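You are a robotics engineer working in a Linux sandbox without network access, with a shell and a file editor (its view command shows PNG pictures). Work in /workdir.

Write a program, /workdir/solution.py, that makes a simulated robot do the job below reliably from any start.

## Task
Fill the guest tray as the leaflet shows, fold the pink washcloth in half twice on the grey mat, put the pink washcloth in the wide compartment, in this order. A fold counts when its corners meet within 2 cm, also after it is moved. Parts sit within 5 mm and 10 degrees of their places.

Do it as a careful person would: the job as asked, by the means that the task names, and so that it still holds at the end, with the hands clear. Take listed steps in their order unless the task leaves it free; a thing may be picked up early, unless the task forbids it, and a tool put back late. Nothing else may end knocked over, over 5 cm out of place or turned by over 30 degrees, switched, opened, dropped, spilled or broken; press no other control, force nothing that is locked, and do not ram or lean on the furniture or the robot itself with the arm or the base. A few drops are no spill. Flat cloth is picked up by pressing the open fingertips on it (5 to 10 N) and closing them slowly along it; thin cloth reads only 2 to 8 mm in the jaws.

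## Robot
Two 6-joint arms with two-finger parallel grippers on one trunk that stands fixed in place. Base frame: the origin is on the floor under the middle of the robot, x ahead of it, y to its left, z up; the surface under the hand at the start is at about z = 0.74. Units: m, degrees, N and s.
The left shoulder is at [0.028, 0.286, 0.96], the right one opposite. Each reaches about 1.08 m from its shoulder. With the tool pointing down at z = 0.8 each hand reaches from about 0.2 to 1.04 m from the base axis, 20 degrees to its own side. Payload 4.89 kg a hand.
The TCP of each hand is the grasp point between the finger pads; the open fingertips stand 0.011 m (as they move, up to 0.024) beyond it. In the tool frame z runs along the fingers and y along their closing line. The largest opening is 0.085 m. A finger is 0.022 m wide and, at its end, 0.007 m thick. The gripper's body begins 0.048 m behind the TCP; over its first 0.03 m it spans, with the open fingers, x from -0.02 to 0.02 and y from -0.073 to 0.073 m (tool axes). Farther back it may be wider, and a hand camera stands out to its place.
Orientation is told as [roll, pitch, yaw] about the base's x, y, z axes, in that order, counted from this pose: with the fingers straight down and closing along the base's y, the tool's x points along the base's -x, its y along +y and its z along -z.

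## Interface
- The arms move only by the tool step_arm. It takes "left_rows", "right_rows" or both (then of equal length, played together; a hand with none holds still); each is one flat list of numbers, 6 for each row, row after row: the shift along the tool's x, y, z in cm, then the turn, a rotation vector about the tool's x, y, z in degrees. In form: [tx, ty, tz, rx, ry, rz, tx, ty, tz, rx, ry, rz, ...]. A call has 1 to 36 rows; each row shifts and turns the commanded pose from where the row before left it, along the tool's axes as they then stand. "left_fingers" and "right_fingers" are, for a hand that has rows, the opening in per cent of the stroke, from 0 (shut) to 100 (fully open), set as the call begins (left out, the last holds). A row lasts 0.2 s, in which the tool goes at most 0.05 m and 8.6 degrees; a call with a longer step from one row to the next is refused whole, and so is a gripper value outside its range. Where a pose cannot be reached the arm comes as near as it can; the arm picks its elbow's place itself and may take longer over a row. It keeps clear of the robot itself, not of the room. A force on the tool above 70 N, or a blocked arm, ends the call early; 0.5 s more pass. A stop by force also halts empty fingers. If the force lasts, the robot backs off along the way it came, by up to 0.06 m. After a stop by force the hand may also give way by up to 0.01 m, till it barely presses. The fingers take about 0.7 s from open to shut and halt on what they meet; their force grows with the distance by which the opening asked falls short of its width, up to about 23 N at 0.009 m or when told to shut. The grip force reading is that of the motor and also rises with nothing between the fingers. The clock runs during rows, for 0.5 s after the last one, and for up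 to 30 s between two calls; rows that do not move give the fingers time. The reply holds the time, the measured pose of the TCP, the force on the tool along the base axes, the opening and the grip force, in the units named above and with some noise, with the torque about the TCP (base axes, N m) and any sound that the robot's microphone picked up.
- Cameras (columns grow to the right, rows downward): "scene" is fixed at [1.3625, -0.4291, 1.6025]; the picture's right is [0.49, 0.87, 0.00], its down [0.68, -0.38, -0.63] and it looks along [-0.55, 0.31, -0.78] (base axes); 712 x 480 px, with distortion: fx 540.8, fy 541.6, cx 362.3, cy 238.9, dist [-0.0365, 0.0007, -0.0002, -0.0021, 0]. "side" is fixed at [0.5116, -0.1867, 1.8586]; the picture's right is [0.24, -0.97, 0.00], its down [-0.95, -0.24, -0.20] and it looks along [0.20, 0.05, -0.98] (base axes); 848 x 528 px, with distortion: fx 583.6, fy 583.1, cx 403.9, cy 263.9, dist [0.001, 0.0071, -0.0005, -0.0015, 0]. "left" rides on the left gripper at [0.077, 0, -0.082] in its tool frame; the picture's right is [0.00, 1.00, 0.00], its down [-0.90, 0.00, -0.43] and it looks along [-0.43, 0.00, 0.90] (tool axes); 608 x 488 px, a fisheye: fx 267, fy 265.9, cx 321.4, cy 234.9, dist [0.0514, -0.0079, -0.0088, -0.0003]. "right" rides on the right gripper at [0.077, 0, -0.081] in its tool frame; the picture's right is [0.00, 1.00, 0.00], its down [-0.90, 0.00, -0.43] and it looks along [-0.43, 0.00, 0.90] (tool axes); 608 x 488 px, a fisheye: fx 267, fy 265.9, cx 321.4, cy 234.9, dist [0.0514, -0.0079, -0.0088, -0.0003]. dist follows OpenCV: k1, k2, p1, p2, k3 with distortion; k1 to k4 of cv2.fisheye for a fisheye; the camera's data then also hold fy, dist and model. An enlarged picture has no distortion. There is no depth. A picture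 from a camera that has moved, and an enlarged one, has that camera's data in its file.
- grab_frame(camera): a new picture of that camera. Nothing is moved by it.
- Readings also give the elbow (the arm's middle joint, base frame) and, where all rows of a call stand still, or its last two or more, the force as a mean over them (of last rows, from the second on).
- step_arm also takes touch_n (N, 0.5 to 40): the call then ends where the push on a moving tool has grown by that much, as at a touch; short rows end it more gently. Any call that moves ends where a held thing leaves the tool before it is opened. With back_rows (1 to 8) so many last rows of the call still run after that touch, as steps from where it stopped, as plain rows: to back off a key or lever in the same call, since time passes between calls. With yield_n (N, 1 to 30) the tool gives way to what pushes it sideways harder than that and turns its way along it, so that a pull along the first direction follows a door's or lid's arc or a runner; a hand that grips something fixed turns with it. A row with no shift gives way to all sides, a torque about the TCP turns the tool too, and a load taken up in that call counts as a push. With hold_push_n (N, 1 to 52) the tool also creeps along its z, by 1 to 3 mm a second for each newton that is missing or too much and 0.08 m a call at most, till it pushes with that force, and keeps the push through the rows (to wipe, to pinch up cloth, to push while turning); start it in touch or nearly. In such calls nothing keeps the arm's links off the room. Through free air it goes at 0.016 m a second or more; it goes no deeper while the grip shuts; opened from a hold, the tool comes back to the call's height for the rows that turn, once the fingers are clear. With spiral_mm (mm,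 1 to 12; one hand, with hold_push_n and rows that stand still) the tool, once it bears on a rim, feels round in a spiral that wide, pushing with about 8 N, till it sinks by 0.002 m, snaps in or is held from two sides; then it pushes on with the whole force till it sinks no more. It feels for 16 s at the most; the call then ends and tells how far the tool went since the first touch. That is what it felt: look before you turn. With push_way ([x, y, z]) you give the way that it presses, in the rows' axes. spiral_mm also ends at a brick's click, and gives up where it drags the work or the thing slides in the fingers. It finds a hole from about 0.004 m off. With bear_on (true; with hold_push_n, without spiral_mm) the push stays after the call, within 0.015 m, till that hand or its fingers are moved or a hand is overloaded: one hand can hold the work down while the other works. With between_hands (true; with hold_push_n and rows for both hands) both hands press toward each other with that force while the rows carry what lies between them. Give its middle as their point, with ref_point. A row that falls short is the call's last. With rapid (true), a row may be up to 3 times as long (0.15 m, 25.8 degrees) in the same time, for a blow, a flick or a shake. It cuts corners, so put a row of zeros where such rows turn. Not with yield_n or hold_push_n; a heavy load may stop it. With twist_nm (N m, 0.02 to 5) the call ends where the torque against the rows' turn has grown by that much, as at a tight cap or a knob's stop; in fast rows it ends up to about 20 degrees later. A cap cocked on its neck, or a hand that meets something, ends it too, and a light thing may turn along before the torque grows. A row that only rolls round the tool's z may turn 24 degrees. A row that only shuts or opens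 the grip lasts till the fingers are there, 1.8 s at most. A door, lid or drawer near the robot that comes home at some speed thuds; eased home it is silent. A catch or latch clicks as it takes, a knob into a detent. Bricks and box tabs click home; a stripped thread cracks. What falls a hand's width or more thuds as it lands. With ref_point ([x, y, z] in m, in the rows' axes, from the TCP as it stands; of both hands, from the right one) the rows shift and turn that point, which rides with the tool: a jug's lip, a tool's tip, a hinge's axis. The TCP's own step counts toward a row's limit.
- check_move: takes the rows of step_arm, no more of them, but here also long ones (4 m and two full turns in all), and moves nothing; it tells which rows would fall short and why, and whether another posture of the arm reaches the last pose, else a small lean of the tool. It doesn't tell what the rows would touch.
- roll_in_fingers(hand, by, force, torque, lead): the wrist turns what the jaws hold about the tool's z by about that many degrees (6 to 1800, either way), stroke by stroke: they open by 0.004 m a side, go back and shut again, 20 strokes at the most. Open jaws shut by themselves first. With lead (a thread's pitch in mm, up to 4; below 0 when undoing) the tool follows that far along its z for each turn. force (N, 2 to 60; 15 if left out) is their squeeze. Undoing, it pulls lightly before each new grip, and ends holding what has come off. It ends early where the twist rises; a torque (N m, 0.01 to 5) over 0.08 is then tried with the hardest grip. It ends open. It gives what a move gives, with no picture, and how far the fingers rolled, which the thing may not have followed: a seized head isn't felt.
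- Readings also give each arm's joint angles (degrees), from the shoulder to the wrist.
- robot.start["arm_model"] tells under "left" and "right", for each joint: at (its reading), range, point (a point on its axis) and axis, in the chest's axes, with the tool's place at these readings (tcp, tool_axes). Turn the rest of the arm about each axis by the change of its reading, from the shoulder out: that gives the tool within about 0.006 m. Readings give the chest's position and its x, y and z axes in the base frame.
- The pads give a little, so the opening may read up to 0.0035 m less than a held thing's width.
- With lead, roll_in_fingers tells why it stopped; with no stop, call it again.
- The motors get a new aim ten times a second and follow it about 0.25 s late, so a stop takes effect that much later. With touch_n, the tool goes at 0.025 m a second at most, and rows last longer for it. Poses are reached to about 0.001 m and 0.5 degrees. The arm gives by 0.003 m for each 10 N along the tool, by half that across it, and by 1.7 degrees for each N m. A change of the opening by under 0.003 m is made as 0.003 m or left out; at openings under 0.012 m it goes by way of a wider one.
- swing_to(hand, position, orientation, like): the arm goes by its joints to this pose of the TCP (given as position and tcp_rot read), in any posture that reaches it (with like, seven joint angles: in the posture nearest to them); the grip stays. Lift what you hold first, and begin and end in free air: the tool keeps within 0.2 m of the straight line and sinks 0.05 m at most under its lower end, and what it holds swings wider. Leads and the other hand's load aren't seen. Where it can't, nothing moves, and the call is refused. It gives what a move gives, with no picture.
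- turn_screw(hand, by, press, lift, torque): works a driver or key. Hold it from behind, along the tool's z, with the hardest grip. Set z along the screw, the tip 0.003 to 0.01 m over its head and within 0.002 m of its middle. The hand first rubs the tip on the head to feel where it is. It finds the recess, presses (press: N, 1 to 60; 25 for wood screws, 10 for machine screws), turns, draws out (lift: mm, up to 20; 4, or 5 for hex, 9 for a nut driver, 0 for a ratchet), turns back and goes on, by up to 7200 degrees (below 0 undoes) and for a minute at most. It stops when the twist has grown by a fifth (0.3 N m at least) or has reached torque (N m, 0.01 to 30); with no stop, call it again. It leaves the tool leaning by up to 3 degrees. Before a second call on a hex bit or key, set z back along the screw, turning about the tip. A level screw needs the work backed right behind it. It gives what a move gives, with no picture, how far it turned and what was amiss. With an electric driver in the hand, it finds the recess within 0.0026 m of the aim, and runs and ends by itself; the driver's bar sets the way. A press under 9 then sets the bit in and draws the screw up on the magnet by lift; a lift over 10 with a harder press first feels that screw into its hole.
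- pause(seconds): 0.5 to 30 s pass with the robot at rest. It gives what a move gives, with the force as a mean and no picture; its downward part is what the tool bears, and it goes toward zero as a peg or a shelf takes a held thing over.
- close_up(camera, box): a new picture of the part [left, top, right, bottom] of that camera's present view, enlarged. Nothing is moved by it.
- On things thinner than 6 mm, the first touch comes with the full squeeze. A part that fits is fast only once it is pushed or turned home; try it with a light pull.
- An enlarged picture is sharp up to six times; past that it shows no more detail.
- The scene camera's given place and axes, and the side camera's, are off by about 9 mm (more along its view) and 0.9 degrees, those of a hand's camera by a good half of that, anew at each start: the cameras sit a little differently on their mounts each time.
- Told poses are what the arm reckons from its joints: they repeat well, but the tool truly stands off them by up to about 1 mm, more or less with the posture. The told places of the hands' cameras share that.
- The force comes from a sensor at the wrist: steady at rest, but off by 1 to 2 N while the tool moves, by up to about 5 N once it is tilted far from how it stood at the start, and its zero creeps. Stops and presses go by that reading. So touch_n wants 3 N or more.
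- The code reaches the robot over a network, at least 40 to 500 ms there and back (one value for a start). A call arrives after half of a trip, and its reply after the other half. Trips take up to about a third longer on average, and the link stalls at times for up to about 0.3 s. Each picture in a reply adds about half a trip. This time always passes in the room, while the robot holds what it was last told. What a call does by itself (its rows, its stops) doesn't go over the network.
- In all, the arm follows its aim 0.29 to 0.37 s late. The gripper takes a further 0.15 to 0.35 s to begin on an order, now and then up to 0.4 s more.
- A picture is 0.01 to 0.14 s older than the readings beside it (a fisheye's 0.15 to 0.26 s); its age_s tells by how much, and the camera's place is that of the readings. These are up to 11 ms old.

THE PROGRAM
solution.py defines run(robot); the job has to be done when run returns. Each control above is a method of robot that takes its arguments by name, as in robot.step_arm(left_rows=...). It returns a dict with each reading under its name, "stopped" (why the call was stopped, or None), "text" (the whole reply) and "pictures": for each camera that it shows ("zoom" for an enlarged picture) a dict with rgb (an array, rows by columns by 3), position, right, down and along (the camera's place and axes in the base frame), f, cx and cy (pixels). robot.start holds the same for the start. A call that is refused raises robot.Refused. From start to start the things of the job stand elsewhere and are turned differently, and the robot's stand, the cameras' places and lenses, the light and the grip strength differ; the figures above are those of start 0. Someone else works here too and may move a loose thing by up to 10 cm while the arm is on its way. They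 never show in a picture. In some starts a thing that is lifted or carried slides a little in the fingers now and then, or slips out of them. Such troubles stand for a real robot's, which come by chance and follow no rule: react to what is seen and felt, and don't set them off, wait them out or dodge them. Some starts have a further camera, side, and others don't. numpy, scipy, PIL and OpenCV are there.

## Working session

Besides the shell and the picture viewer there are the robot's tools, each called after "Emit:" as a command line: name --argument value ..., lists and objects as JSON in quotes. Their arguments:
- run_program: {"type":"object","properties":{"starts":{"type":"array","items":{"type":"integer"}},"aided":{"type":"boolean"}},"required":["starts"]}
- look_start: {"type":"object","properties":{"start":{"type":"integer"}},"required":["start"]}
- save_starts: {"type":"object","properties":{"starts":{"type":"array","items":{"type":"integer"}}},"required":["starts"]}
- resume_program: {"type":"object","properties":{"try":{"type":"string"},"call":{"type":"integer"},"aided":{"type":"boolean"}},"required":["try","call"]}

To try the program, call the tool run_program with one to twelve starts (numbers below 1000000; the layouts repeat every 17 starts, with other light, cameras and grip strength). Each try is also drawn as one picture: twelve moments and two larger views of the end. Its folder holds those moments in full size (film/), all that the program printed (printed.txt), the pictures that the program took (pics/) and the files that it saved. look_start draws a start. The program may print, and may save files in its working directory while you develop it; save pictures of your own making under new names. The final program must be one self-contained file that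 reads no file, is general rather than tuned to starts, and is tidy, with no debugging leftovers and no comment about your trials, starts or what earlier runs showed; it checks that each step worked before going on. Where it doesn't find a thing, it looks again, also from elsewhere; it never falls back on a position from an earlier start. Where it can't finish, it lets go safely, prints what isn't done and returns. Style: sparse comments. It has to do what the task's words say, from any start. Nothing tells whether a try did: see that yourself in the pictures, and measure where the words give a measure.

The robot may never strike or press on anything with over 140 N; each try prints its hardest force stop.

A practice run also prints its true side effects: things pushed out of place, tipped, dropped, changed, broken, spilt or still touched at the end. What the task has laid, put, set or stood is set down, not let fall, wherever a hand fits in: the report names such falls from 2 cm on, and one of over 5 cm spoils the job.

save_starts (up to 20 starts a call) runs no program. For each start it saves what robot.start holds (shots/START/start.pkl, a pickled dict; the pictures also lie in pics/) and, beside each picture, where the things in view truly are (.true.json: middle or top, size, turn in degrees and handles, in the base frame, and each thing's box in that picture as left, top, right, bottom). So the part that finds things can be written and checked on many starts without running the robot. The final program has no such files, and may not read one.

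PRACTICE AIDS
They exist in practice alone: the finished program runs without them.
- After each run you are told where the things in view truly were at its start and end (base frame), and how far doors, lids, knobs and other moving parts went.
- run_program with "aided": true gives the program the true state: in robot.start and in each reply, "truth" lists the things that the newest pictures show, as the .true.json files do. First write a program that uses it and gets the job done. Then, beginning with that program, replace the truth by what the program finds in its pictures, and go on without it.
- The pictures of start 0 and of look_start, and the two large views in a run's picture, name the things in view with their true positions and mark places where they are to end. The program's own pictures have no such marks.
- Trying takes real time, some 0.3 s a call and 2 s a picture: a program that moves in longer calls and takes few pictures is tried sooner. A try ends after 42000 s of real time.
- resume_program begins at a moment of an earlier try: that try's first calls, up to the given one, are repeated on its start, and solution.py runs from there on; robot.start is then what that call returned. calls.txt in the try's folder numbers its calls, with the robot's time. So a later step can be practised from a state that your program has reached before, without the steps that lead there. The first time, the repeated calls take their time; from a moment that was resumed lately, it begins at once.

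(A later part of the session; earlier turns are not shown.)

```bash
cd /workdir && cat src/c_vision.py src/d_finding.py src/e_rig.py
```

```text
# ---------------------------------------------------------------- pictures

class Camera:
    """What is learnt about a camera: how it sits off its told pose, and the tone it gives the table's wood."""

    def __init__(self):
        self.mount, self.wood = np.zeros(6), np.zeros(3)


class View:
    def __init__(self, picture, camera, cover=()):
        self.picture, self.camera, self.cover = picture, camera, list(cover)
        self.told = frame(picture["position"], np.column_stack([picture[k] for k in ("right", "down", "along")]))
        self.height, self.width = picture["rgb"].shape[:2]
        self.tones = cv2.GaussianBlur(np.log(picture["rgb"].astype(np.float32) + 20), (0, 0), 0.8)

    @property
    def pose(self):
        return nudged(self.told, self.camera.mount)

    @property
    def eye(self):
        return place_of(self.pose)

    def project(self, points, pose=None):
        pose = self.pose if pose is None else pose
        local = (points - pose[:3, 3]) @ pose[:3, :3]
        x, y, z = local[..., 0], local[..., 1], local[..., 2]
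        p = self.picture
        if p.get("model") == "fisheye":
            off = np.hypot(x, y) + 1e-12
            angle = np.minimum(np.arctan2(off, z), 1.45)
            scale = angle * np.polyval(vec(p["dist"][3::-1], 1), angle ** 2) / off
            x, y = x * scale, y * scale
        else:
            x, y = x / np.maximum(z, 1e-3), y / np.maximum(z, 1e-3)
            if "dist" in p:
                k1, k2, p1, p2, k3 = p["dist"]
                r = np.minimum(x * x + y * y, 1.5)
                scale = 1 + r * (k1 + r * (k2 + r * k3))
                x, y = (x * scale + 2 * p1 * x * y + p2 * (r + 2 * x * x),
                        y * scale + 2 * p2 * x * y + p1 * (r + 2 * y * y))
        return np.stack([p["cx"] + p["f"] * x, p["cy"] + p.get("fy", p["f"]) * y], axis=-1)

    def holds(self, pixels, border=3):
        u, v = pixels[..., 0], pixels[..., 1]
        inside = (u > border) & (v > border) & (u < self.width - 1 - border) & (v < self.height - 1 - border)
        if self.picture.get("model") == "fisheye":
            inside &= np.hypot(u - self.picture["cx"], v - self.picture["cy"]) < 1.08 * self.picture["f"]
        return inside

    def shows(self, points, others=()):
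        seen = self.holds(self.project(points))
        for shape, pose in self.cover + list(others):
            seen[seen] = ~shape.hides(pose, points[seen], self.eye, 0.0015)
        return seen

    def pixel_size(self, point):
        return np.linalg.norm(point - self.eye) / self.picture["f"]

    def votes(self, paints):
        """For every other pixel, 1 if it has the hue of one of the paints and -1 if it hasn't."""
        return 2 * np.max([likeness(self.tones[::2, ::2], self.camera, paint, (4, 1.2, 1.2)) for paint in paints], axis=0) - 1


def sample(image, pixels):
    pixels = pixels.astype(np.float32)
    return cv2.remap(image, pixels[..., 0], pixels[..., 1], cv2.INTER_LINEAR, borderMode=cv2.BORDER_REPLICATE)


def nearest_edges(view, pixels, normals, reach):
    """Offset along each normal to the best edge within reach (pixels), and whether there is one."""
    at = np.arange(-np.ceil(reach) - 2, np.ceil(reach) + 2.1, 0.5)
    tones = sample(view.tones, pixels[:, None] + at[:, None] * normals[:, None])
    slope = np.linalg.norm(tones[:, 2:] - tones[:, :-2], axis=2)
    before, middle, after = slope[:, :-2], slope[:, 1:-1], slope[:, 2:]
    at = at[2:-2]
    floor = np.percentile(slope, 25, axis=1)[:, None]
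    peak = (middle >= before) & (middle > after) & (middle > 0.02) & (middle > 1.5 * floor)
    worth = peak * np.sqrt(middle) * np.exp(-0.5 * (at / (0.6 * reach)) ** 2)
    rows, k = np.arange(len(pixels)), worth.argmax(axis=1)
    a, b, c = before[rows, k], middle[rows, k], after[rows, k]
    return at[k] + 0.25 * (a - c) / np.minimum(a - 2 * b + c, -1e-9), peak[rows, k]


def match_edges(shape, pose, view, others, reach):
    size = view.pixel_size(place_of(pose))
    points, ways = shape.edges(pose, view, max(3, 0.001 / size))
    keep = view.shows(carry(pose, points), others)
    points, ways = points[keep], ways[keep]
    if not len(points):
        return points, np.zeros((0, 2)), np.zeros((0, 2)), 0
    pixels = view.project(carry(pose, points))
    normals = unit(view.project(carry(pose, points + 1e-4 * ways)) - pixels)[:, ::-1] * [1, -1]
    offset, found = nearest_edges(view, pixels, normals, max(reach / size, 1.5))
    return points[found], (pixels + offset[:, None] * normals)[found], normals[found], len(points)


def fit(shape, pose, views, slack, reaches=(0.003, 0.002, 0.001, 0.0006), others=(), pivot=None,
        mount_slack=None, seen=None):
    """Move the shape till its edges lie on those of the views; gives its pose and the share of edges met.

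    slack says how far the pose may be off, in its own axes or the pivot's. With mount_slack the camera's mount
    is fitted too; seen then gives the pose at which the shape appears in each view to begin with.
    """
    pivot = pose if pivot is None else pivot
    rest = inverse(pivot) @ pose
    mount = views[0].camera.mount
    slack = vec(slack, np.zeros(6) if mount_slack is None else mount_slack)
    free = np.flatnonzero(slack)
    state = vec(np.zeros(6), mount)

    def misses(state):
        moved = nudged(pivot, state[:6]) @ rest
        return np.concatenate([
            ((view.project(carry(moved, points), None if mount_slack is None else nudged(view.told, state[6:]))
              - pixels) * normals).sum(axis=1) for view, (points, pixels, normals, _) in zip(views, matches)])

    for reach in reaches:
        poses, seen = seen or [nudged(pivot, state[:6]) @ rest] * len(views), None
        matches = [match_edges(shape, at, view, others, reach) for at, view in zip(poses, views)]
        miss = misses(state)
        if len(miss) < 12:
            return pose, 0.0
        slopes = np.column_stack([(misses(state + 1e-3 * slack * (np.arange(12) == k)) - miss) * 1e3 for k in free])
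        step = np.zeros(len(free))
        for _ in range(10):
            left = miss + slopes @ step
            scatter = max(0.4, 1.2 * np.median(np.abs(left)))
            weight = 0.5 / (1 + (left / scatter) ** 2) ** 1.5
            step = -np.linalg.solve(slopes.T @ (slopes * weight[:, None]) + np.eye(len(free)),
                                    slopes.T @ (miss * weight) + state[free] / slack[free])
        state[free] += step * slack[free]
        if mount_slack is not None:
            mount[:] = state[6:]
    limit = max(0.8, 0.00035 / views[0].pixel_size(place_of(pose)))
    share = np.sum(np.abs(misses(state)) < limit) / sum(m[3] for m in matches)
    return nudged(pivot, state[:6]) @ rest, share


def shade(tones, camera):
    """Lightness, redness and blueness, counted from those of the table's wood."""
    red, green, blue = np.moveaxis(tones - camera.wood, -1, 0)
    return np.stack([(red + green + blue) / 3, red - green, blue - green], axis=-1)


def likeness(tones, camera, paint, latitude=1.0):
    middle, tolerance = PAINTS[paint]
    off = np.abs(shade(tones, camera) - middle) / (np.array(tolerance) * latitude)
    return np.exp(-2 * (np.maximum(off - 1, 0) ** 2).sum(axis=-1))


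def coverage(shape, pose, view, others):
    """For each pixel, the number of the shape's solid that shows there, counted from 1."""
    solids = [(k + 1, carry(pose, part.points)) for k, part in enumerate(shape.parts)]
    solids += [(0, carry(at, part.points)) for hider, at in others for part in hider.parts]
    solids.sort(key=lambda solid: -np.linalg.norm(solid[1].mean(axis=0) - view.eye))
    numbers = np.zeros((view.height, view.width), np.uint8)
    for number, points in solids + [(0, carry(at, part.points)) for hider, at in view.cover for part in hider.parts]:
        cv2.fillConvexPoly(numbers, cv2.convexHull(view.project(points).clip(-5e3, 5e3).astype(np.int32)), number)
    return numbers[::2, ::2]


Fit = namedtuple("Fit", "merit pose")


def best_fit(shape, guess, views, slack, steps, others=(), pivot=None, trust=0.0):
    """The fit that edges and colours bear out best; the farther from the guess, the better it has to be.

    The search begins at each of the steps (in the axes of the pivot), and goes on around the best of them.
    trust is the head start in merit that the guess has over any other place.
    """
    pivot = guess if pivot is None else pivot
    others = [(hider, at) for hider, at in others if np.linalg.norm((at - guess)[:3, 3]) < 0.12]
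    votes = [[0] + [view.votes(part.paints) for part in shape.parts] for view in views]
    area = sum(np.count_nonzero(coverage(shape, guess, view, others)) for view in views) + 1

    def trial(start, step, reaches):
        pose, edges = fit(shape, nudged(pivot, step) @ inverse(pivot) @ start, views, slack, reaches, others, pivot)
        colour = sum(np.choose(coverage(shape, pose, view, others), vote).sum() for view, vote in zip(views, votes))
        off = inverse(guess) @ pose
        shift, angle = np.linalg.norm(place_of(off)), np.linalg.norm(turn_of(off[:3, :3]))
        strain = 4 * shift + 0.004 * angle + trust * min(shift / 0.004, 1) ** 2
        return Fit(edges + 0.6 * colour / area - strain, pose)

    near = [np.zeros(6)] + [way * step for step in np.diag(slack)[np.ptp(steps, axis=0) > 0] for way in (1, -1)]
    fits = [trial(guess, step, (0.003, 0.002, 0.001, 0.0006)) for step in steps]
    fits += [trial(guess, step, (0.001, 0.0006)) for step in near]
    for count in (len(steps) // 12, 1, 1):
        fits.sort(key=lambda found: -found.merit)
        fits += [trial(found.pose, step, (0.0015, 0.001, 0.0006)) for found in fits[:count] for step in near]
    return max(fits, key=lambda found: found.merit)


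# ---------------------------------------------------------------- finding things

class Plan:
    """A patch of the table as seen from straight above, at any height, drawn from some views."""

    def __init__(self, views, low, high, cell=0.002, ground=0.0):
        self.views, self.cell, self.ground, self.layers = views, cell, TABLE_Z + ground, {}
        self.grid = np.stack(np.meshgrid(*(np.arange(a, b, cell) for a, b in zip(low, high)), indexing="ij"), -1)

    def points(self, height):
        return np.dstack([self.grid, np.full(self.grid.shape[:2], self.ground + height)])

    def layer(self, height, paint=None):
        """How much each cell looks like the paint; with none, the way that edges run there (doubled angle)."""
        if (height, paint) not in self.layers:
            points, total, weights = self.points(height), 0, 1e-6
            for view in self.views:
                pixels = view.project(points)
                tones = sample(view.tones, pixels)
                weight = (view.holds(pixels) * unit(view.eye - points)[..., 2] ** (1 if paint else 5))[..., None]
                if paint:
                    value = likeness(tones, view.camera, paint)[..., None]
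                else:
                    a, b = np.gradient(tones, axis=(0, 1))
                    value = np.dstack([(a * a - b * b).sum(-1), 2 * (a * b).sum(-1)])
                    value /= (a * a + b * b).sum(-1)[..., None] + 0.03 ** 2
                total, weights = total + weight * value, weights + weight
            self.layers[height, paint] = cv2.GaussianBlur((total / weights).astype(np.float32), (0, 0), 0.8)
        return self.layers[height, paint]

    def gather(self, layer, points, weights):
        """The weighted mean of a layer over the points, laid around each cell in turn."""
        cells = np.round(points[:, :2] / self.cell).astype(int)
        half = np.abs(cells).max()
        kernel = np.zeros((2 * half + 1,) * 2, np.float32)
        np.add.at(kernel, tuple((cells + half).T), weights / len(points))
        return cv2.filter2D(layer, -1, kernel, borderType=cv2.BORDER_CONSTANT)

    def score(self, looks, yaw):
        spin = turn(UP * yaw).T
        points, ways = (np.vstack(a) @ spin for a in zip(*(resample(loop, self.cell) for loop in looks.outlines)))
        grain = self.layer(points[0, 2])
        score = np.maximum(self.gather(grain[..., 0], points, ways[:, 1] ** 2 - ways[:, 0] ** 2)
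                           + self.gather(grain[..., 1], points, -2 * ways[:, 0] * ways[:, 1]), 0)
        for paint, points in looks.paints:
            score *= np.sqrt(np.maximum(self.gather(self.layer(points[0, 2], paint), points @ spin, 1.0), 0.01))
        return score

    def find(self, looks, yaws=None, taken=()):
        """The likeliest pose with these looks that is not where another thing is, and its score."""
        yaws = looks.yaws if yaws is None else yaws
        scores = np.stack([self.score(looks, yaw) for yaw in yaws])
        for thing, pose in taken:
            scores[:, thing.gaps(pose, self.points(0.002)) < 0.006] = 0
        k, i, j = np.unravel_index(scores.argmax(), scores.shape)
        return frame(vec(self.grid[i, j], self.ground), yaw=yaws[k]), scores[k, i, j]


# ---------------------------------------------------------------- moving and looking

ROW_LIMITS = np.array([[0.049], [8.4]])
LENS = vec(0.077, 0, -0.082)
LENS_AXES = np.array([[0, 1, 0], [-0.902, 0, -0.431], [-0.431, 0, 0.902]]).T


def lean_and_yaw(pose):
    axis = np.cross(-UP, pose[:3, 2])
    lean = unit(axis) * np.degrees(np.arctan2(np.linalg.norm(axis), -pose[2, 2]))
    return lean, yaw_of(turn(-lean) @ pose[:3, :3] @ DOWN)


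def line(hand, start, end, step=0.045):
    """Poses from start to end, easing in and out, turning the way the last joint allows."""
    (lean0, yaw0), (lean1, yaw1) = lean_and_yaw(start), lean_and_yaw(end)
    roll = posture(hand, end)[1] - posture(hand, start)[1]
    swing = roll + wrap(yaw1 - yaw0 - roll)
    shift = place_of(end) - place_of(start)
    rows = max(np.linalg.norm(shift) / step, (abs(swing) + np.linalg.norm(lean1 - lean0)) / 7.5)
    count = int(np.ceil(rows)) + 2 if rows > 0.25 else 1
    pace = np.minimum(np.minimum(np.arange(1, count + 1), np.arange(count, 0, -1)), 3)
    poses = [frame(place_of(start) + s * shift, turn(lean0 + s * (lean1 - lean0)) @ tool_axes(yaw0 + s * swing))
             for s in np.cumsum(pace) / pace.sum()]
    return [within_reach(hand, pose, spare=0) for pose in poses[:-1]] + [end]


def viewpoint(target, distance, yaw=0.0, tilt=0.0):
    """The tool's pose from which its camera has the target in sight, clear of the fingers."""
    axes = tool_axes(yaw, tilt)
    return frame(target - axes @ (LENS + distance * unit(vec(-0.3, 0, 1))), axes)


def within_reach(hand, pose, pivot=None, spare=0.004):
    """The pose, tilted away from the shoulder about the pivot as far as the arm needs."""
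    pivot = place_of(pose) if pivot is None else pivot
    axis = unit(np.cross(pivot - shoulder(hand), UP))
    for tilt in np.arange(0, 45, 0.5):
        tilted = frame(pivot, turn(axis * tilt)) @ shifted(pose, -pivot)
        if posture(hand, tilted)[0] < LONGEST - spare:
            break
    return tilted


class Rig:
    def __init__(self, robot):
        self.robot, self.now = robot, robot.start
        self.cameras = {hand: Camera() for hand in SIDE}
        self.asked = dict.fromkeys(SIDE, STROKE)

    def pose(self, hand):
        angles = Rotation.from_euler("xyz", self.now[hand + "_tcp_rot"], degrees=True)
        return frame(self.now[hand + "_position"], angles.as_matrix() @ DOWN)

    def opening(self, hand):
        return self.now[hand + "_opening"]

    def holds_something(self, hand):
        return self.opening(hand) > self.asked[hand] + 0.003

    def play(self, paths, openings=None, **options):
        """Run the hands through their poses together; gives the reason if that was cut short."""
        rows, last = {hand: [] for hand in paths}, {hand: self.pose(hand) for hand in paths}
        for k in range(max(map(len, paths.values()))):
            steps = {hand: step_between(last[hand], path[min(k, len(path) - 1)]) for hand, path in paths.items()}
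            pieces = 1 + int(max(np.linalg.norm(step.reshape(2, 3) / ROW_LIMITS, axis=1).max() for step in steps.values()))
            for hand, step in steps.items():
                poses = [nudged(last[hand], step * piece / pieces) for piece in range(pieces + 1)]
                rows[hand] += [step_between(*pair) * [100, 100, 100, 1, 1, 1] for pair in zip(poses, poses[1:])]
                last[hand] = poses[-1]
        self.asked.update(openings or {})
        options.update({hand + "_fingers": float(np.clip(100 * opening / STROKE, 0, 100))
                        for hand, opening in (openings or {}).items()})
        for first in range(0, max(map(len, rows.values())), 36):
            call = {hand + "_rows": np.ravel(rows[hand][first:first + 36]).round(4).tolist() for hand in paths}
            try:
                self.now = self.robot.step_arm(**call, **options)
            except self.robot.Refused as refusal:
                raise Mishap(f"a move was refused: {refusal}") from None
            if self.now["stopped"]:
                return self.now["stopped"]
        return None

    def go(self, routes, step=0.045, openings=None, rest=1):
        """Take each hand through its waypoints and come to rest."""
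        paths = {}
        for hand, route in routes.items():
            path = [self.pose(hand)]
            for pose in route:
                if np.abs(pose - path[-1]).max() > 1e-4 or len(path) == 1:
                    path += line(hand, path[-1], pose, step)
            paths[hand] = path[1:] + path[-1:] * rest
        self.follow(paths, openings)

    def follow(self, paths, openings=None):
        stop = self.play(paths, openings)
        if stop:
            raise Mishap(stop)
        for hand, path in paths.items():
            if np.linalg.norm(place_of(path[-1]) - place_of(self.pose(hand))) > 0.015:
                raise Mishap(f"the {hand} hand did not get where it was sent")

    def feel(self, hand, goal, step=0.002, force=4.5):
        """Creep straight to the goal, stopping at a touch."""
        start = place_of(self.pose(hand))
        count = int(np.linalg.norm(place_of(goal) - start) / step) + 1
        path = [frame(place, goal[:3, :3]) for place in np.linspace(start, place_of(goal), count + 1)[1:]]
        return self.play({hand: path + [goal]}, touch_n=force)

    def press(self, hand, slide=UP * 0, **options):
        """Bear down on what is under the hand, while sliding by so much."""
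        pose = self.pose(hand)
        path = [shifted(pose, slide * share) for share in np.linspace(0, 1, 3 + int(np.linalg.norm(slide) / 0.0005))]
        self.play({hand: path}, hold_push_n=6, push_way=(-pose[2, :3]).round(4).tolist(), **options)

    def grip(self, openings):
        return self.play({hand: [self.pose(hand)] for hand in openings}, openings)

    def look(self, hand, around=None):
        """A picture from the hand's camera; enlarged to hold the given points, if there are any."""
        tool = self.pose(hand)
        cover = [(Shape([Solid(box(*spans)) for spans in finger_boxes(self.opening(hand))]), tool)]
        if around is None:
            return View(self.robot.grab_frame(camera=hand)["pictures"][hand], self.cameras[hand], cover)
        wide = View(self.robot.start["pictures"][hand], self.cameras[hand])
        pixels = wide.project(around, nudged(tool @ frame(LENS, LENS_AXES), self.cameras[hand].mount))
        middle, half = (pixels.max(axis=0) + pixels.min(axis=0)) / 2, np.maximum(np.ptp(pixels, axis=0) / 2 + 8, 50)
        corners = np.clip([middle - half, middle + half], 0, [wide.width - 1, wide.height - 1])
        reply = self.robot.close_up(camera=hand, box=[int(c) for c in corners.ravel()])
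        return View(reply["pictures"]["zoom"], self.cameras[hand], cover)
```

```bash
cd /workdir && cat src/f_table.py
```

```text
# ---------------------------------------------------------------- what is where

TABLE_AREA = vec(0.5, -0.68), vec(1.05, 0.62)
ON_TABLE = vec(0.01, 0.01, 0.0005, 0, 0, 3)
NEARBY, AROUND = vec(0.002, 0.002, 0.0005, 0, 0, 3), spread((0, 0.005, -0.005), (0, 0.005, -0.005))
MOUNT_SLACK = vec(0.004, 0.004, 0.008, 0.5, 0.5, 0.5)
FIND_ORDER = [CUP, SOAP, LOTION, CONDITIONER, SHAMPOO, BALM, LID, DISH, BRUSH]
SWEEPS = (0.78, 0), (0.72, 15), (0.66, 25)
STATIONS = ((65, -5), (0, 25), (-65, -5)), ((40, 10), (-40, 10), (-85, 0)), ((-20, 0), (20, 20), (85, 0))
PARKED = {hand: frame((0.48, 0.56 * side, 1.1), tool_axes()) for hand, side in SIDE.items()}


class Table:
    """The poses of the tray, the mat and the parts, kept up by looking."""

    def __init__(self, rig):
        self.rig, self.at, self.seated, self.trodden = rig, {}, [], []

    def things(self, *but):
        poses = {**self.at, **{part: self.at[TRAY] @ part.seat for part in self.seated}}
        return [(body, pose) for body, pose in poses.items() if body not in but]

    def hiders(self, *but):
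        return [(body.shape, pose) for body, pose in self.things(TRAY, MAT, *but)]

    def safe_height(self, *but):
        return max([TABLE_Z + 0.082] + [pose[2, 3] + body.height for body, pose in self.things(*but)]) + 0.02

    def clearance(self, points, *but):
        """How near the points come to the things, or to the leaflet that leans back behind the tray."""
        back = carry(self.at[TRAY], oblong(0.37, 0.214, 0))[:, 0].max() + 0.01
        least = (back + 0.36 * (points[:, 2] - TABLE_Z) - points[:, 0]).min()
        for body, pose in self.things(*but):
            if body is TRAY or np.linalg.norm(points[0, :2] - pose[:2, 3]) < 0.25:
                least = min(least, body.gaps(pose, points).min())
        return least

    def loose_near(self, place, distance):
        gaps = {body: np.linalg.norm(pose[:2, 3] - place[:2]) for body, pose in self.at.items() if isinstance(body, Part)}
        return sorted((part for part in gaps if gaps[part] < distance), key=gaps.get)

    def free_spots(self, part, near, lying=False):
        """Roomy places for the part, nearest first; they lie among the things, and so on the table."""
        corners = [carry(pose, body.skin)[:, :2] for body, pose in self.things()] + self.trodden
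        planes = ConvexHull(np.vstack(corners)).equations
        spots = box(np.arange(0.6, 0.86, 0.015), np.arange(-0.55, 0.4, 0.015), [TABLE_Z])
        spots = spots[(spots[:, :2] @ planes[:, :2].T + planes[:, 2]).max(axis=1) < -0.02]
        spots = spots[np.linalg.norm((spots - shoulder("right"))[:, :2], axis=1) < 0.86]
        room = np.min([body.gaps(pose, spots) for body, pose in self.things(part)], axis=0)
        room -= np.linalg.norm(carry(part.rests[lying][0], part.skin)[:, :2], axis=1).max()
        cost = 0.1 * np.linalg.norm((spots - near)[:, :2], axis=1) - np.minimum(room, 0.04)
        chosen = []
        for k in np.argsort(cost):
            if room[k] > 0.004 and all(np.linalg.norm(spots[k] - spot) > 0.025 for spot in chosen):
                chosen.append(spots[k])
        return chosen[:40]

    def aloft(self, hand, tool, below=0.035):
        """The pose raised till a point that far below it passes over everything."""
        return within_reach(hand, shifted(tool, UP * max(self.safe_height() + below - tool[2, 3], 0)))

    def travel(self, hand, tool, below=0.035, opening=None, rest=1):
        """Take the hand over everything to above a pose, and the other one out of its way."""
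        routes = {name: [self.aloft(name, self.rig.pose(name), below if name == hand else 0.035)] for name in SIDE}
        routes[hand].append(self.aloft(hand, tool, below))
        routes[other(hand)].append(PARKED[other(hand)])
        self.rig.go(routes, openings=opening and {hand: opening}, rest=rest)

    def carry_low(self, hand, tool, load):
        """Take the hand and its load to above a pose: first away from the table's edge, and no higher than need be."""
        start, bulk = self.rig.pose(hand), np.vstack([load, hand_skin(round(self.rig.opening(hand), 3))])
        lowest = TABLE_Z + 0.04 - (load @ start[2, :3]).min()
        highest = lowest + self.safe_height() - TABLE_Z - 0.036
        first, last = (shifted(pose, UP * (lowest - pose[2, 3])) for pose in (start, tool))
        inward = [shifted(first, (way, 0, 0)) for way in (0.04, 0.08, 0.12) if way < tool[0, 3] - start[0, 3]]
        via = [pose for pose in inward if reachable(hand, pose)][-1:]
        path = [first]
        for pose in via + [last]:
            path += line(hand, path[-1], pose, 0.03)
        rises = np.zeros(len(path))
        for k, pose in enumerate(path):
            while lowest + rises[k] < highest and self.clearance(carry(pose, bulk) + UP * rises[k], MAT) < 0.022:
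                rises[k] += 0.01
        rows = np.arange(len(path))
        rises = (rises - 0.025 * np.maximum(np.abs(rows[:, None] - rows) - 1, 0)).max(axis=1)
        path = [within_reach(hand, shifted(pose, UP * rise), spare=0) for pose, rise in zip(path, rises)]
        self.rig.follow({hand: line(hand, start, path[0]) + path[1:] + path[-1:] * 2})

    def withdraw(self):
        routes = {}
        for hand in SIDE:
            pose = self.rig.pose(hand)
            routes[hand] = line(hand, pose, self.aloft(hand, pose, 0.06), 0.03)
        self.rig.play(routes)

    def let_go(self):
        """Lower whatever a hand still holds till it rests on something, open the hand and rise."""
        rig = self.rig
        for hand in SIDE:
            if rig.holds_something(hand):
                pose = rig.pose(hand)
                rig.feel(hand, shifted(pose, UP * min(TABLE_Z + 0.04 - pose[2, 3], 0)), 0.005)
                rig.grip({hand: min(rig.opening(hand) + 0.02, STROKE)})
        self.withdraw()

    def sweep(self, x=0.78, tilt=0.0):
        views = {hand: [] for hand in SIDE}
        for y in (0.0, 0.26):
            self.rig.go({hand: [frame((x, y - 0.13 + 0.25 * side, 1.05), tool_axes(0, tilt))]
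                           for hand, side in SIDE.items()})
            for hand in SIDE:
                views[hand].append(self.rig.look(hand))
        return views

    def survey(self):
        for x, tilt in SWEEPS:
            views = self.sweep(x, tilt)
            self.learn_wood(views)
            found = {body: Plan(views[hand], TABLE_AREA[0], TABLE_AREA[1] + [0.15, 0], 0.003).find(body.looks)
                     for body, hand in ((TRAY, "right"), (MAT, "left"))}
            note_found(found)
            if all(score > body.looks.least for body, (_, score) in found.items()):
                break
        else:
            raise Trouble("the tray and the mat were not both found")
        self.at = {body: pose for body, (pose, _) in found.items()}
        self.learn_wood(views)
        self.calibrate("right", TRAY, oblong(0.17, 0.21, INSERT_TOP, 0, INSERT_MIDDLE[0]), 0.25)
        self.calibrate("left", MAT, oblong(MAT_SIDE + 0.02, MAT_SIDE + 0.02, MAT_TOP), 0.32)
        self.find_parts(views["left"] + views["right"], *TABLE_AREA, FIND_ORDER)

    def learn_wood(self, views):
        """Most of what lies before the robot, apart from the things already known, is bare table."""
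        bare = box(np.arange(0.66, 1.0, 0.01), np.arange(-0.5, 0.5, 0.01), [TABLE_Z])
        for body, pose in self.things():
            bare = bare[body.gaps(pose, bare) > 0.01]
        for hand in SIDE:
            self.rig.cameras[hand].wood = np.median(np.vstack([
                sample(view.tones, view.project(bare[view.shows(bare) & (unit(view.eye - bare)[:, 2] > 0.7)])[None])[0]
                for view in views[hand]]), axis=0)

    def calibrate(self, hand, body, window, distance):
        """Look at the body from three sides, to learn how the hand's camera sits on its mount."""
        window = carry(self.at[body], window)
        heading = np.degrees(np.arctan2(*(window.mean(axis=0) - shoulder(hand))[1::-1]))
        for stations in STATIONS:
            views = []
            for yaw, tilt in stations:
                pose = viewpoint(window.mean(axis=0), distance, heading + yaw, tilt)
                while posture(hand, pose)[0] > LONGEST - 0.02:
                    pose = shifted(pose, -0.01 * turn(UP * heading)[:, 0])
                self.rig.go({hand: [pose], other(hand): [PARKED[other(hand)]]}, rest=3)
                views.append(self.rig.look(hand, window))
            if self.measure(body, views):
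                return
        raise Trouble(f"the {body.name} could not be measured")

    def measure(self, body, views):
        """Fit the body's pose and the camera's mount together; gives whether the views agree on them."""
        camera = views[0].camera

        def find(depth):
            camera.mount[:] = vec(0, 0, depth, 0, 0, 0)
            return [self.around(view, self.at[body], 0.24).find(body.looks, yaw_of(self.at[body]) + np.arange(-2, 3))
                    for view in views]

        depth = max(np.arange(-0.024, 0.025, 0.008), key=lambda depth: sum(score for _, score in find(depth)))
        reaches = 0.008, 0.004, 0.004, 0.002, 0.002, 0.001
        fits = [(view, *fit(body.shape, pose, [view], vec(0.01, 0.01, 0.01, 1, 1, 3), reaches))
                for view, (pose, _) in zip(views, find(depth))]
        good = [(view, pose) for view, pose, share in fits if share > 0.5]
        if len(good) < 2:
            return False
        views, seen = zip(*good)
        pose, share = fit(body.shape, self.at[body], views, ON_TABLE, (0.001, 0.002, 0.001, 0.0006),
                          mount_slack=MOUNT_SLACK, seen=seen)
        if share > 0.5:
            self.at[body] = pose
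        return share > 0.5

    @staticmethod
    def around(view, pose, half):
        return Plan([view], pose[:2, 3] - half, pose[:2, 3] + half)

    def locate(self, part, plans, but=()):
        """The part, standing or lying on one of the plans, as the pictures bear it out best; None if they don't."""
        fits = []
        for plan, (rest, looks) in product(plans, part.rests):
            spot, score = plan.find(looks, taken=self.things(MAT, part, *but))
            if score > looks.least or np.linalg.norm((spot - self.at.get(part, frame()))[:3, 3]) < 0.005:
                skin = carry(spot @ rest, part.skin)
                sight = [view.shows(skin).mean() / view.pixel_size(place_of(spot)) for view in plan.views]
                views = [view for view, good in zip(plan.views, sight) if good >= 0.7 * max(sight)]
                fits.append(best_fit(part.shape, spot @ rest, views, NEARBY, AROUND, self.hiders(part, *but), spot))
                note("rest", part, fits[-1].pose, fits[-1].merit, score)
        return max((found for found in fits if found.merit > 0.4), key=lambda found: found.merit, default=None)

    def find_parts(self, views, low, high, parts):
        """Search an area for the parts and note where they are; gives those that were seen."""
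        plan, unseen = Plan(views, low, high), sorted(parts, key=FIND_ORDER.index)
        for part in unseen[:]:
            found = self.locate(part, [plan], unseen)
            if found:
                self.at[part] = found.pose
                unseen.remove(part)
        return [part for part in parts if part not in unseen]

    def search(self, part):
        """Look all over the table and the tray, from several sides if need be, till the part is seen."""
        for x, tilt in SWEEPS:
            views = sum(self.sweep(x, tilt).values(), [])
            if part in self.find_parts(views, *TABLE_AREA, [p for p in LEAFLET_ORDER if p not in self.seated]):
                return
            if self.look_at_seat("right", part, (40 - tilt, -40 - tilt)):
                return
            tray = carry(self.at[TRAY], TRAY.skin)[:, :2]
            found = self.locate(part, [Plan(views, tray.min(axis=0) - 0.05, tray.max(axis=0) + 0.05, ground=ground)
                                       for ground in (FLOOR, INSERT_TOP)], [TRAY])
            if found:
                self.at[part] = found.pose
                return
        raise Trouble(f"the {part.name} was not found")

    def review(self, view, middle):
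        """Look for the loose parts near a place again, as someone may have moved them."""
        parts = [part for part in self.loose_near(middle, 0.12) if self.stands(part)]
        return self.find_parts([view], middle[:2] - 0.17, middle[:2] + 0.17, parts)

    def stands(self, part):
        """Whether the part is upright on the bare table."""
        pose = self.at[part]
        return lean_of(pose) < 5 and min(body.gaps(self.at[body], carry(pose, part.skin)).min() for body in (TRAY, MAT)) > -0.002

    def look_from(self, hand, points, yaw):
        middle = points.mean(axis=0)
        self.travel(hand, within_reach(hand, viewpoint(middle, 0.25, yaw, 10), middle), opening=STROKE, rest=3)
        return self.rig.look(hand, points)

    def examine(self, part):
        """Measure a fallen part from two sides, as it may lie on something, or tilted."""
        middle = carry(self.at.pop(part), part.middle)
        hand = "left" if middle[1] > 0.1 else "right"
        views = [self.look_from(hand, middle + box(*[(-0.07, 0.07)] * 2, [0]), yaw) for yaw in (45, -45)]
        found = self.locate(part, [Plan(views, middle[:2] - 0.1, middle[:2] + 0.1, ground=ground)
                                   for ground in (0, FLOOR, 0.013, INSERT_TOP)], [TRAY])
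        if not found:
            raise Mishap(f"the {part.name} is not where it was")
        lying = lies(found.pose)
        pivot = frame(carry(found.pose, part.middle), yaw=yaw_of(found.pose @ inverse(part.rests[lying][0])))
        guesses = [pivot @ frame(yaw=yaw) @ inverse(pivot) @ found.pose for yaw in (0, 180)[:1 + lying]]
        steps = spread(z=(0, 0.005, -0.005), about_x=(0, 14, -14)[:3 - 2 * lying], about_y=(0, 12, -12, 24, -24))
        self.at[part] = max((best_fit(part.shape, guess, views, vec(0.002, 0.002, 0.002, 3 * (not lying), 3, 3), steps,
                                      self.hiders(), pivot) for guess in guesses), key=lambda found: found.merit).pose
        note("examined", part, self.at[part], found.merit, views[-1])

    def refind_tray(self, view, others=(), far=True):
        """The tray's pose as the view shows it, or None; if it has been moved, that is noted."""
        others, pose = self.hiders() + list(others), self.at[TRAY]
        seen, share = fit(TRAY.shape, pose, [view], ON_TABLE * [0.07, 0.07, 0.5, 0, 0, 0.05], (0.002, 0.001, 0.0006), others)
        note("tray", TRAY, seen, share, view)
        if share > 0.55:
            return seen
        if far:
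            pose, _ = self.around(view, pose, 0.33).find(TRAY.looks, yaw_of(pose) + np.arange(-39, 40, 3))
        moved, better = fit(TRAY.shape, pose, [view], ON_TABLE, (0.008, 0.005, 0.003, 0.002, 0.001, 0.0006), others)
        note("moved", TRAY, moved, better, view)
        if better > max(share + 0.1, 0.45):
            self.at[TRAY] = moved
            return moved
        return seen if share > 0.4 else None

    def look_at_tray(self):
        for yaw in (0, 40, -40):
            target = carry(self.at[TRAY], INSERT_MIDDLE)
            self.travel("right", within_reach("right", viewpoint(target, 0.3, yaw, 10), target), opening=STROKE, rest=2)
            if self.refind_tray(self.rig.look("right")) is not None:
                return
        raise Trouble("the tray was not found again")

    def at_seat(self, part, view):
        """The part's pose if the view shows it at its place, be it home or caught on the rim; else None."""
        seat = self.at[TRAY] @ part.seat
        merit, pose = best_fit(part.shape, seat, [view], vec(0.002, 0.002, 0.0005, 0.4, 0.4, 2),
                               np.vstack([spread(), part.perches]), self.hiders(part) + [(part.surround, seat)])
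        note("seated", part, pose, merit, view)
        return pose if merit > 0.6 else None

    def is_home(self, part, pose):
        return (pose is not None and lean_of(pose) < 5
                and np.linalg.norm(place_of(pose) - carry(self.at[TRAY], place_of(part.seat))) < 0.005)

    def look_at_seat(self, hand, part, yaws=(None, 40, -40)):
        """Look for the part at its place, from where the hand is or else from beside it; gives whether it is there."""
        points = carry(self.at[TRAY] @ part.seat, np.vstack([part.skin, ring(0.06, part.entry)]))
        for yaw in yaws:
            pose = self.at_seat(part, self.look_from(hand, points, yaw) if yaw else self.rig.look(hand, points))
            if self.is_home(part, pose):
                self.seated.append(part)
                self.at.pop(part, None)
                return True
            if pose is not None:
                self.at[part] = pose
        return part in self.at

    def inspect(self):
        """Look over the filled tray; a part that no look shows in its place counts as lost. The lid answers for the cup."""
        doubted = [part for part in self.seated if part is not CUP]
        for yaw in (0, 55, -55):
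            if doubted:
                view = self.look_from("right", carry(self.at[TRAY], INSERT_MIDDLE + box((-0.08, 0.08), (-0.1, 0.1), (0, 0.07))), yaw)
                self.refind_tray(view, far=False)
                doubted = [part for part in doubted if not self.is_home(part, self.at_seat(part, view))]
        self.seated = [part for part in self.seated if part not in doubted]
        return not doubted
```

```bash
cd /workdir && cat src/g_parts.py; cat mk.sh data.py
```

```text
# ---------------------------------------------------------------- filling the tray

# A way to move a part to a goal: the tool's poses where it takes it and where it puts it down.
Grasp = namedtuple("Grasp", "part hand hold take opening put goal")
RELEASE = 0.006
IN_HAND = vec(0.0015, 0.001, 0.0015, 1, 3, 1)
SLIDES = spread(x=(0, 0.005, -0.005), z=(0, 0.005, -0.005, 0.01, 0.015, 0.02), about_y=(0, 10, -10))


def hold_pose(hold, tilt, lying=False):
    """The tool in a part's axes, with the lowest corner of the fingertips at the hold's height.

    On a lying part the fingertips keep back, as far as they must to clear the table.
    """
    axes = tool_axes(0, tilt)
    pad = UP * (hold.height + 0.011 * abs(axes[2, 0]) - 0.010 * axes[2, 2])
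    if lying:
        pad[0] -= np.sign(axes[0, 2]) * max(0.011 * abs(axes[0, 0]) + 0.010 * abs(axes[0, 2]) + 0.003 - hold.width / 2, 0)
    return frame(pad + axes[:, 2] * (0.010 - tip_length(hold.width)), axes)


def centred(hold, held):
    """The jaws centre what they hold and turn its sides to themselves."""
    pads = carry(held, UP * hold.height)
    line_now = held[:3, 2] if hold.across is None else held[:3, :3] @ turn(UP * hold.across)[:, 0]
    axis = np.cross(line_now, unit(line_now * ((1, 0, 1) if hold.across is None else (0, 1, 0))))
    return frame(pads * [1, 0, 1], turn(unit(axis) * np.degrees(np.arcsin(np.linalg.norm(axis))))) @ shifted(held, -pads)


def downhill(pose, seat):
    """The slide that takes a tilted part off the rim it has caught on."""
    way = unit(pose[:3, 2] * [1, 1, 0])
    return way * np.clip((seat - pose)[:3, 3] @ way, 0.003, 0.01)


def aimed(grasp, held, goal):
    """The tool's pose, near the planned one, that has the held part at the goal."""
    spin = yaw_of(inverse(goal) @ grasp.put @ held)
    return goal @ frame(yaw=spin if grasp.part.round else spin - wrap(spin, 180)) @ inverse(held)


class Planner:
    def __init__(self, rig, table):
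        self.rig, self.table, self.tried = rig, table, []

    def room(self, hand, tool, opening, part, spare=0.001):
        if not reachable(hand, tool, spare):
            return -np.inf
        skin = carry(tool, hand_skin(opening))
        room = min(self.table.clearance(skin, part), skin[:, 2].min() - TABLE_Z + 0.002)
        if tool[2, 2] > -0.87:
            wrist, forearm, across = wrist_joints(hand, tool)
            joints = np.array([wrist, wrist + 0.05 * tool[:3, 2], forearm, forearm + 0.1 * SIDE[hand] * across])
            room = min(room, self.table.clearance(joints, part) - 0.065, joints[:, 2].min() - TABLE_Z - 0.065)
        return room

    def best_hold(self, hand, part, pose, hold, grip, extras, least):
        """The cheapest way to have the hand at the part, one not tried before if may be: (cost, pose, opening)."""
        best, roll_now = (np.inf, None, None), posture(hand, self.rig.pose(hand))[1]
        yaws = (0, 180) if lies(pose) else range(0, 360, 15) if part.round else (hold.across - 90, hold.across + 90)
        for tool in (pose @ frame(yaw=yaw) @ grip for yaw in yaws):
            for extra in extras if tool[2, 2] < -0.45 else ():
                opening = min(hold.width + extra, STROKE)
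                room, roll = self.room(hand, tool, opening, part, 0.009), posture(hand, tool)[1]
                cost = (max(0.008 - room, 0) * 1000 + (extras[0] - extra) * 300
                        + (abs(roll) + abs(roll - roll_now)) / 120
                        + 2 * sum(np.abs((tool - old) * [1, 1, 1, 20]).max() < 0.5 for old in self.tried))
                if room > least and cost < best[0]:
                    best = cost, tool, opening
        return best

    def plan(self, hand, part, start, goal):
        """The best grasp; one that stands a part up shares the quarter turn between taking and putting."""
        best, grasp = np.inf, None
        holds = [part.holds[0]._replace(height=0.4 * part.height)] if lies(start) else part.holds
        lean = (lean_of(start) + lean_of(goal)) / 2 * lies(start)
        for rank, hold in enumerate(holds):
            for extra, side in product((0, 8, 16, -8, 24, -16), (1, -1)[:1 + lies(start)]):
                cost, grip = 3 * rank + abs(extra) / 5, hold_pose(hold, side * (lean + extra), lies(start))
                if cost >= best:
                    continue
                taking, take, opening = self.best_hold(hand, part, start, hold, grip, (0.02, 0.01), 0.002 - 0.003 * lies(start))
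                if cost + taking < best:
                    putting, put, _ = self.best_hold(hand, part, goal, hold, grip, (RELEASE,), 0)
                    if cost + taking + putting < best:
                        best, grasp = cost + taking + putting, Grasp(part, hand, hold, take, opening, put, goal)
        return grasp

    def straight_in(self, part, start):
        return None if lies(start) else self.plan("right", part, start, self.table.at[TRAY] @ part.seat)

    def put_aside(self, part, good, lying=False):
        """A grasp that takes the part to a free spot on the table that is good for what comes next."""
        start = self.table.at[part]
        yaws = (90, -90, 180) if lying else (0,) if part.round else (yaw_of(start), yaw_of(self.table.at[TRAY]))
        hands = sorted(SIDE, key=lambda hand: np.linalg.norm(shoulder(hand) - place_of(start)))
        for spot, yaw in product(self.table.free_spots(part, place_of(start), lying), yaws):
            goal = frame(spot, yaw=yaw) @ part.rests[lying][0]
            grasp = self.plan(hands[0], part, start, goal) or self.plan(hands[1], part, start, goal)
            if grasp and good(goal):
                return grasp
        return None

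    def choose(self, part):
        """Straight into the tray; else by way of a free spot; else it is turned, or a neighbour makes room first."""
        start = self.table.at[part]
        grasp = self.straight_in(part, start) or self.put_aside(part, lambda spot: self.straight_in(part, spot))
        if grasp is None and lies(start):
            grasp = self.put_aside(part, lambda spot: any(
                self.plan(hand, part, spot, frame(vec(spot[:2, 3], TABLE_Z))) for hand in SIDE), True)
        for neighbour in self.table.loose_near(place_of(start), 0.12):
            if grasp is None and neighbour is not part:
                grasp = self.put_aside(neighbour, lambda spot: np.linalg.norm((spot - start)[:2, 3]) > 0.13)
        if grasp is None:
            raise Trouble(f"no way was found to take the {part.name}")
        return grasp


class Filler(Planner):
    def fill(self):
        table, tries = self.table, dict.fromkeys(LEAFLET_ORDER, 0)
        while len(table.seated) < len(LEAFLET_ORDER) or not table.inspect():
            part = next(part for part in LEAFLET_ORDER if part not in table.seated)
            tries[part] += 1
            if tries[part] > 12:
                raise Trouble(f"the {part.name} could not be put in its place")
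            try:
                if part not in table.at:
                    table.search(part)
                elif self.is_perched(part) and tries[part] % 4:
                    self.push_home(part)
                else:
                    self.deliver(*self.take(part))
            except Mishap as mishap:
                print(f"Looking again: {mishap}")
                table.let_go()

    def is_perched(self, part):
        """Whether a flat part lies aslant in its hole."""
        pose, seat = self.table.at[part], self.table.at[TRAY] @ part.seat
        return part.height < 0.03 and 5 < lean_of(pose) < 30 and np.linalg.norm((pose - seat)[:2, 3]) < 0.014

    def push_home(self, part):
        """Press the shut fingertips on the part and slide it off the rim."""
        rig, table = self.rig, self.table
        pose = table.at[part]
        middle, yaw = carry(pose, part.middle), wrap(yaw_of(table.at[TRAY]) + 90, 180)
        tool = within_reach("right", frame(middle + UP * tip_length(0), tool_axes(yaw)), middle)
        table.travel("right", tool, opening=0.001)
        rig.go({"right": [shifted(tool, UP * 0.03)]}, rest=0)
        del table.at[part]
        if rig.feel("right", shifted(tool, -UP * 0.006), 0.003):
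            rig.press("right", downhill(pose, table.at[TRAY] @ part.seat))
        table.withdraw()
        table.look_at_seat("right", part, (20, -40))

    def approach(self, part):
        """Go over what is to be taken next, till a look from there shows it where it was thought to be."""
        table = self.table
        if not table.stands(part):
            table.examine(part)
        grasp = self.choose(part)
        for _ in range(4 * table.stands(grasp.part)):
            last, before = grasp, place_of(table.at[grasp.part])
            table.travel(last.hand, last.take, opening=last.opening)
            view = self.rig.look(last.hand)
            if last.part not in table.review(view, before) or not table.stands(last.part):
                del table.at[last.part]
                self.tried.append(last.take)
                raise Mishap(f"the {last.part.name} is not where it was")
            note("review", last.part, table.at[last.part], np.linalg.norm(place_of(table.at[last.part]) - before), view)
            grasp = self.choose(part)
            if grasp[:2] == last[:2] and np.linalg.norm(place_of(table.at[grasp.part]) - before) < 0.02:
                break
        table.travel(grasp.hand, grasp.take, opening=grasp.opening, rest=0)
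        return grasp

    def take(self, wanted):
        """Pick up the part or what is in its way; gives the grasp and the part's pose in the tool's axes."""
        rig, table = self.rig, self.table
        grasp = self.approach(wanted)
        part, hand, hold = grasp[:3]
        self.tried.append(grasp.take)
        guess = table.at[part]
        top = carry(guess, part.skin)[:, 2].max()
        rig.go({hand: [shifted(grasp.take, UP * (top + 0.03 - grasp.take[2, 3]))]}, rest=0)
        if rig.feel(hand, grasp.take, 0.005) and rig.pose(hand)[2, 3] > grasp.take[2, 3] + 0.004:
            raise Mishap(f"the hand met something beside the {part.name}")
        view = rig.look(hand, carry(guess, part.skin))
        pivot = frame(carry(guess, part.middle), yaw=lean_and_yaw(grasp.take)[1])
        merit, pose = best_fit(part.shape, guess, [view], NEARBY, AROUND, table.hiders(part), pivot)
        note("at", part, pose, merit, view)
        if merit < 0.7:
            raise Mishap(f"the {part.name} is not between the fingers")
        rig.go({hand: [shifted(rig.pose(hand), (carry(pose, part.middle) - place_of(pivot)) * [1, 1, 0])]}, rest=0)
        rig.grip({hand: hold.width - 0.010})
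        note("gripped", part, pose, rig.opening(hand))
        if not self.holding(grasp):
            rig.grip({hand: grasp.opening})
            raise Mishap(f"the {part.name} was not gripped")
        if table.stands(part):
            table.trodden.append(carry(pose, part.skin)[:, :2])
        del table.at[part]
        return grasp, centred(hold, inverse(rig.pose(hand)) @ pose)

    def holding(self, grasp):
        return abs(self.rig.opening(grasp.hand) - grasp.hold.width) < 0.005

    def see_held(self, grasp, held, view):
        """The part's pose in the tool's axes, from a picture; it may have slid or turned between the pads."""
        part, tool = grasp.part, self.rig.pose(grasp.hand)
        if not self.holding(grasp):
            raise Mishap(f"the {part.name} slipped out")
        pads = tool @ frame(UP * (tip_length(grasp.hold.width) - 0.01))
        merit, pose = best_fit(part.shape, tool @ held, [view], IN_HAND, SLIDES, (), pads, 0.1)
        note("held", part, pose, merit, view)
        if merit < 0.6:
            return held
        step = step_between(held, inverse(tool) @ pose)
        slid = np.linalg.norm(step[:3]) > 0.004 or np.linalg.norm(step[3:]) > 4
        return nudged(held, step * (1 if slid else 0.4))

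    def deliver(self, grasp, held):
        rig, table = self.rig, self.table
        part, hand = grasp[:2]
        rig.go({hand: [shifted(rig.pose(hand), UP * 0.012)]}, rest=0)
        seated, aside = False, [grasp.goal]
        if np.allclose(grasp.goal, table.at[TRAY] @ part.seat):
            aside = []
            try:
                seated, held = self.insert(grasp, held)
            except Mishap as mishap:
                if not self.holding(grasp):
                    raise
                print(f"Putting the {part.name} down again: {mishap}")
        if not seated:
            table.at[part] = self.set_down(grasp, held, aside)
        rig.grip({hand: grasp.hold.width + RELEASE})
        rig.go({hand: [shifted(rig.pose(hand), UP * 0.015), table.aloft(hand, rig.pose(hand))]}, rest=2)
        if seated:
            table.look_at_seat(hand, part)

    def carry_to(self, grasp, held, goal):
        tool = aimed(grasp, held, goal)
        if lies(goal) or lies(self.rig.pose(grasp.hand) @ held):
            self.table.travel(grasp.hand, tool, max(tool[2, 3] - goal[2, 3] + 0.004, 0.035 * lies(goal)), rest=2)
        else:
            self.table.carry_low(grasp.hand, tool, carry(held, grasp.part.skin))
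        view = self.rig.look(grasp.hand)
        return view, self.see_held(grasp, held, view)

    def insert(self, grasp, held):
        """Lower the part into its place; gives whether it went home, and how it lies in the hand."""
        rig, table = self.rig, self.table
        part, hand, bias = grasp.part, grasp.hand, np.zeros(3)
        for _ in range(4):
            before = table.at[TRAY]
            goal = before @ part.seat
            view, held = self.carry_to(grasp, held, goal)
            tray = table.refind_tray(view, [(part.shape, rig.pose(hand) @ held)])
            if tray is None or table.at[TRAY] is not before:
                continue
            if self.room(hand, aimed(grasp, held, goal), grasp.hold.width, part) < -0.0015:
                break
            rig.go({hand: [shifted(aimed(grasp, held, goal), UP * (part.entry + 0.01))]}, step=0.03, rest=3)
            view = rig.look(hand, np.vstack([carry(rig.pose(hand) @ held, part.skin), carry(goal, ring(0.06, part.entry))]))
            held = self.see_held(grasp, held, view)
            nearer = table.refind_tray(view, [(part.shape, rig.pose(hand) @ held)], far=False)
            tool = shifted(aimed(grasp, held, (tray if nearer is None else nearer) @ part.seat), bias)
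            bias += 0.0025 * unit(self.lower(grasp, held, tool))
            if self.is_down(hand, tool):
                return True, held
        return False, held

    def is_down(self, hand, tool, within=0.0):
        return self.rig.pose(hand)[2, 3] - tool[2, 3] < max(within, 0.004)

    def lower(self, grasp, held, tool):
        """Let the part down, feeling for its hole if it meets the rim; gives the way it was slid off that."""
        rig, (part, hand), slide = self.rig, grasp[:2], np.zeros(3)
        rig.go({hand: [shifted(tool, UP * (part.entry + 0.007))]}, rest=0)
        rig.feel(hand, shifted(tool, -UP * 0.003), 0.002)
        note("down", grasp.part, tool, rig.pose(hand)[2, 3] - tool[2, 3])
        if self.holding(grasp) and not self.is_down(hand, tool, 0.65 * part.entry):
            rig.press(hand, spiral_mm=3)
            note("spiral", grasp.part, tool, rig.pose(hand)[2, 3] - tool[2, 3])
        if self.holding(grasp) and not self.is_down(hand, tool):
            pose = rig.pose(hand) @ self.see_held(grasp, held, rig.look(hand, carry(rig.pose(hand) @ held, part.skin)))
            if lean_of(pose) > 3:
                slide = downhill(pose, tool @ held)
                rig.press(hand, slide)
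                note("slid", grasp.part, tool, rig.pose(hand)[2, 3] - tool[2, 3])
        return slide

    def set_down(self, grasp, held, goals):
        """Put the part on the table, at one of the goals if that is free, else wherever there is room; gives its pose."""
        rig, table = self.rig, self.table
        part, hand = grasp[:2]
        spots = table.free_spots(part, place_of(grasp.goal), lies(grasp.goal))
        for goal in goals + [frame(spot + UP * part.rests[lies(grasp.goal)][0][2, 3], grasp.goal[:3, :3]) for spot in spots]:
            if self.is_free(grasp, held, goal):
                view, held = self.carry_to(grasp, held, goal)
                table.review(view, place_of(goal))
                if self.is_free(grasp, held, goal):
                    rig.go({hand: [shifted(aimed(grasp, held, goal), UP * 0.015)]}, step=0.03, rest=3)
                    held = self.see_held(grasp, held, rig.look(hand, carry(rig.pose(hand) @ held, part.skin)))
                    rig.go({hand: [shifted(aimed(grasp, held, goal), UP * 0.01)]}, rest=0)
                    rig.feel(hand, shifted(aimed(grasp, held, goal), -UP * 0.004), 0.002)
                    note("set", part, goal, (rig.pose(hand) @ held - goal)[2, 3])
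                    return goal
        raise Trouble(f"there is no room to put the {part.name} down")

    def is_free(self, grasp, held, goal):
        return (self.room(grasp.hand, aimed(grasp, held, goal), grasp.hold.width + RELEASE, grasp.part) > -0.002
                and self.table.clearance(carry(goal, grasp.part.skin)) > 0.003)
#!/bin/bash
# mk.sh extra.py... : sources + harness + experiment
cat src/[a-x]_*.py dbg.py "$@" > solution.py; python3 -c "compile(open('solution.py').read(),'s','exec')"
from dev import *
import glob
def datasets(G):
    out={}
    for d in sorted(glob.glob('runs/015_*'))+['runs/005_start11','runs/005_start15']:
        L=pickle.load(open(d+'/log.pkl','rb')); s=int(d.split('start')[1])
        T=L[0].get('all')
        if T is None:
            T={}
            for l in L:
                for t in l['truth'] or []: T[t['name'].replace('travel ','')]=t
            L=L[:4]+[l for l in L[4:] if l['cam']=='right' and 'dist' not in l['pic']]
        out[s]=(L,T)
    return out
def tpose(G,t):
    if 'top' in t: return G['frame'](t['top'][:2]+[.74],yaw=t['yaw'])
    return G['frame'](t['centre'][:2]+[t['foot_top_z'][0]],yaw=t['yaw'])
def views(G,L,mounts):
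    V=[]
    for l in L:
        h=l['cam']; st=l['st']
        tool=G['frame'](st[h+'_position'],G['Rotation'].from_euler('xyz',st[h+'_tcp_rot'],degrees=True).as_matrix()@G['DOWN'])
        cover=[(G['Shape']([G['Solid'](G['box'](*s)) for s in G['finger_boxes'](st[h+'_opening'])]),tool)]
        V.append(G['View'](l['pic'],mounts[h],cover))
    return V
```

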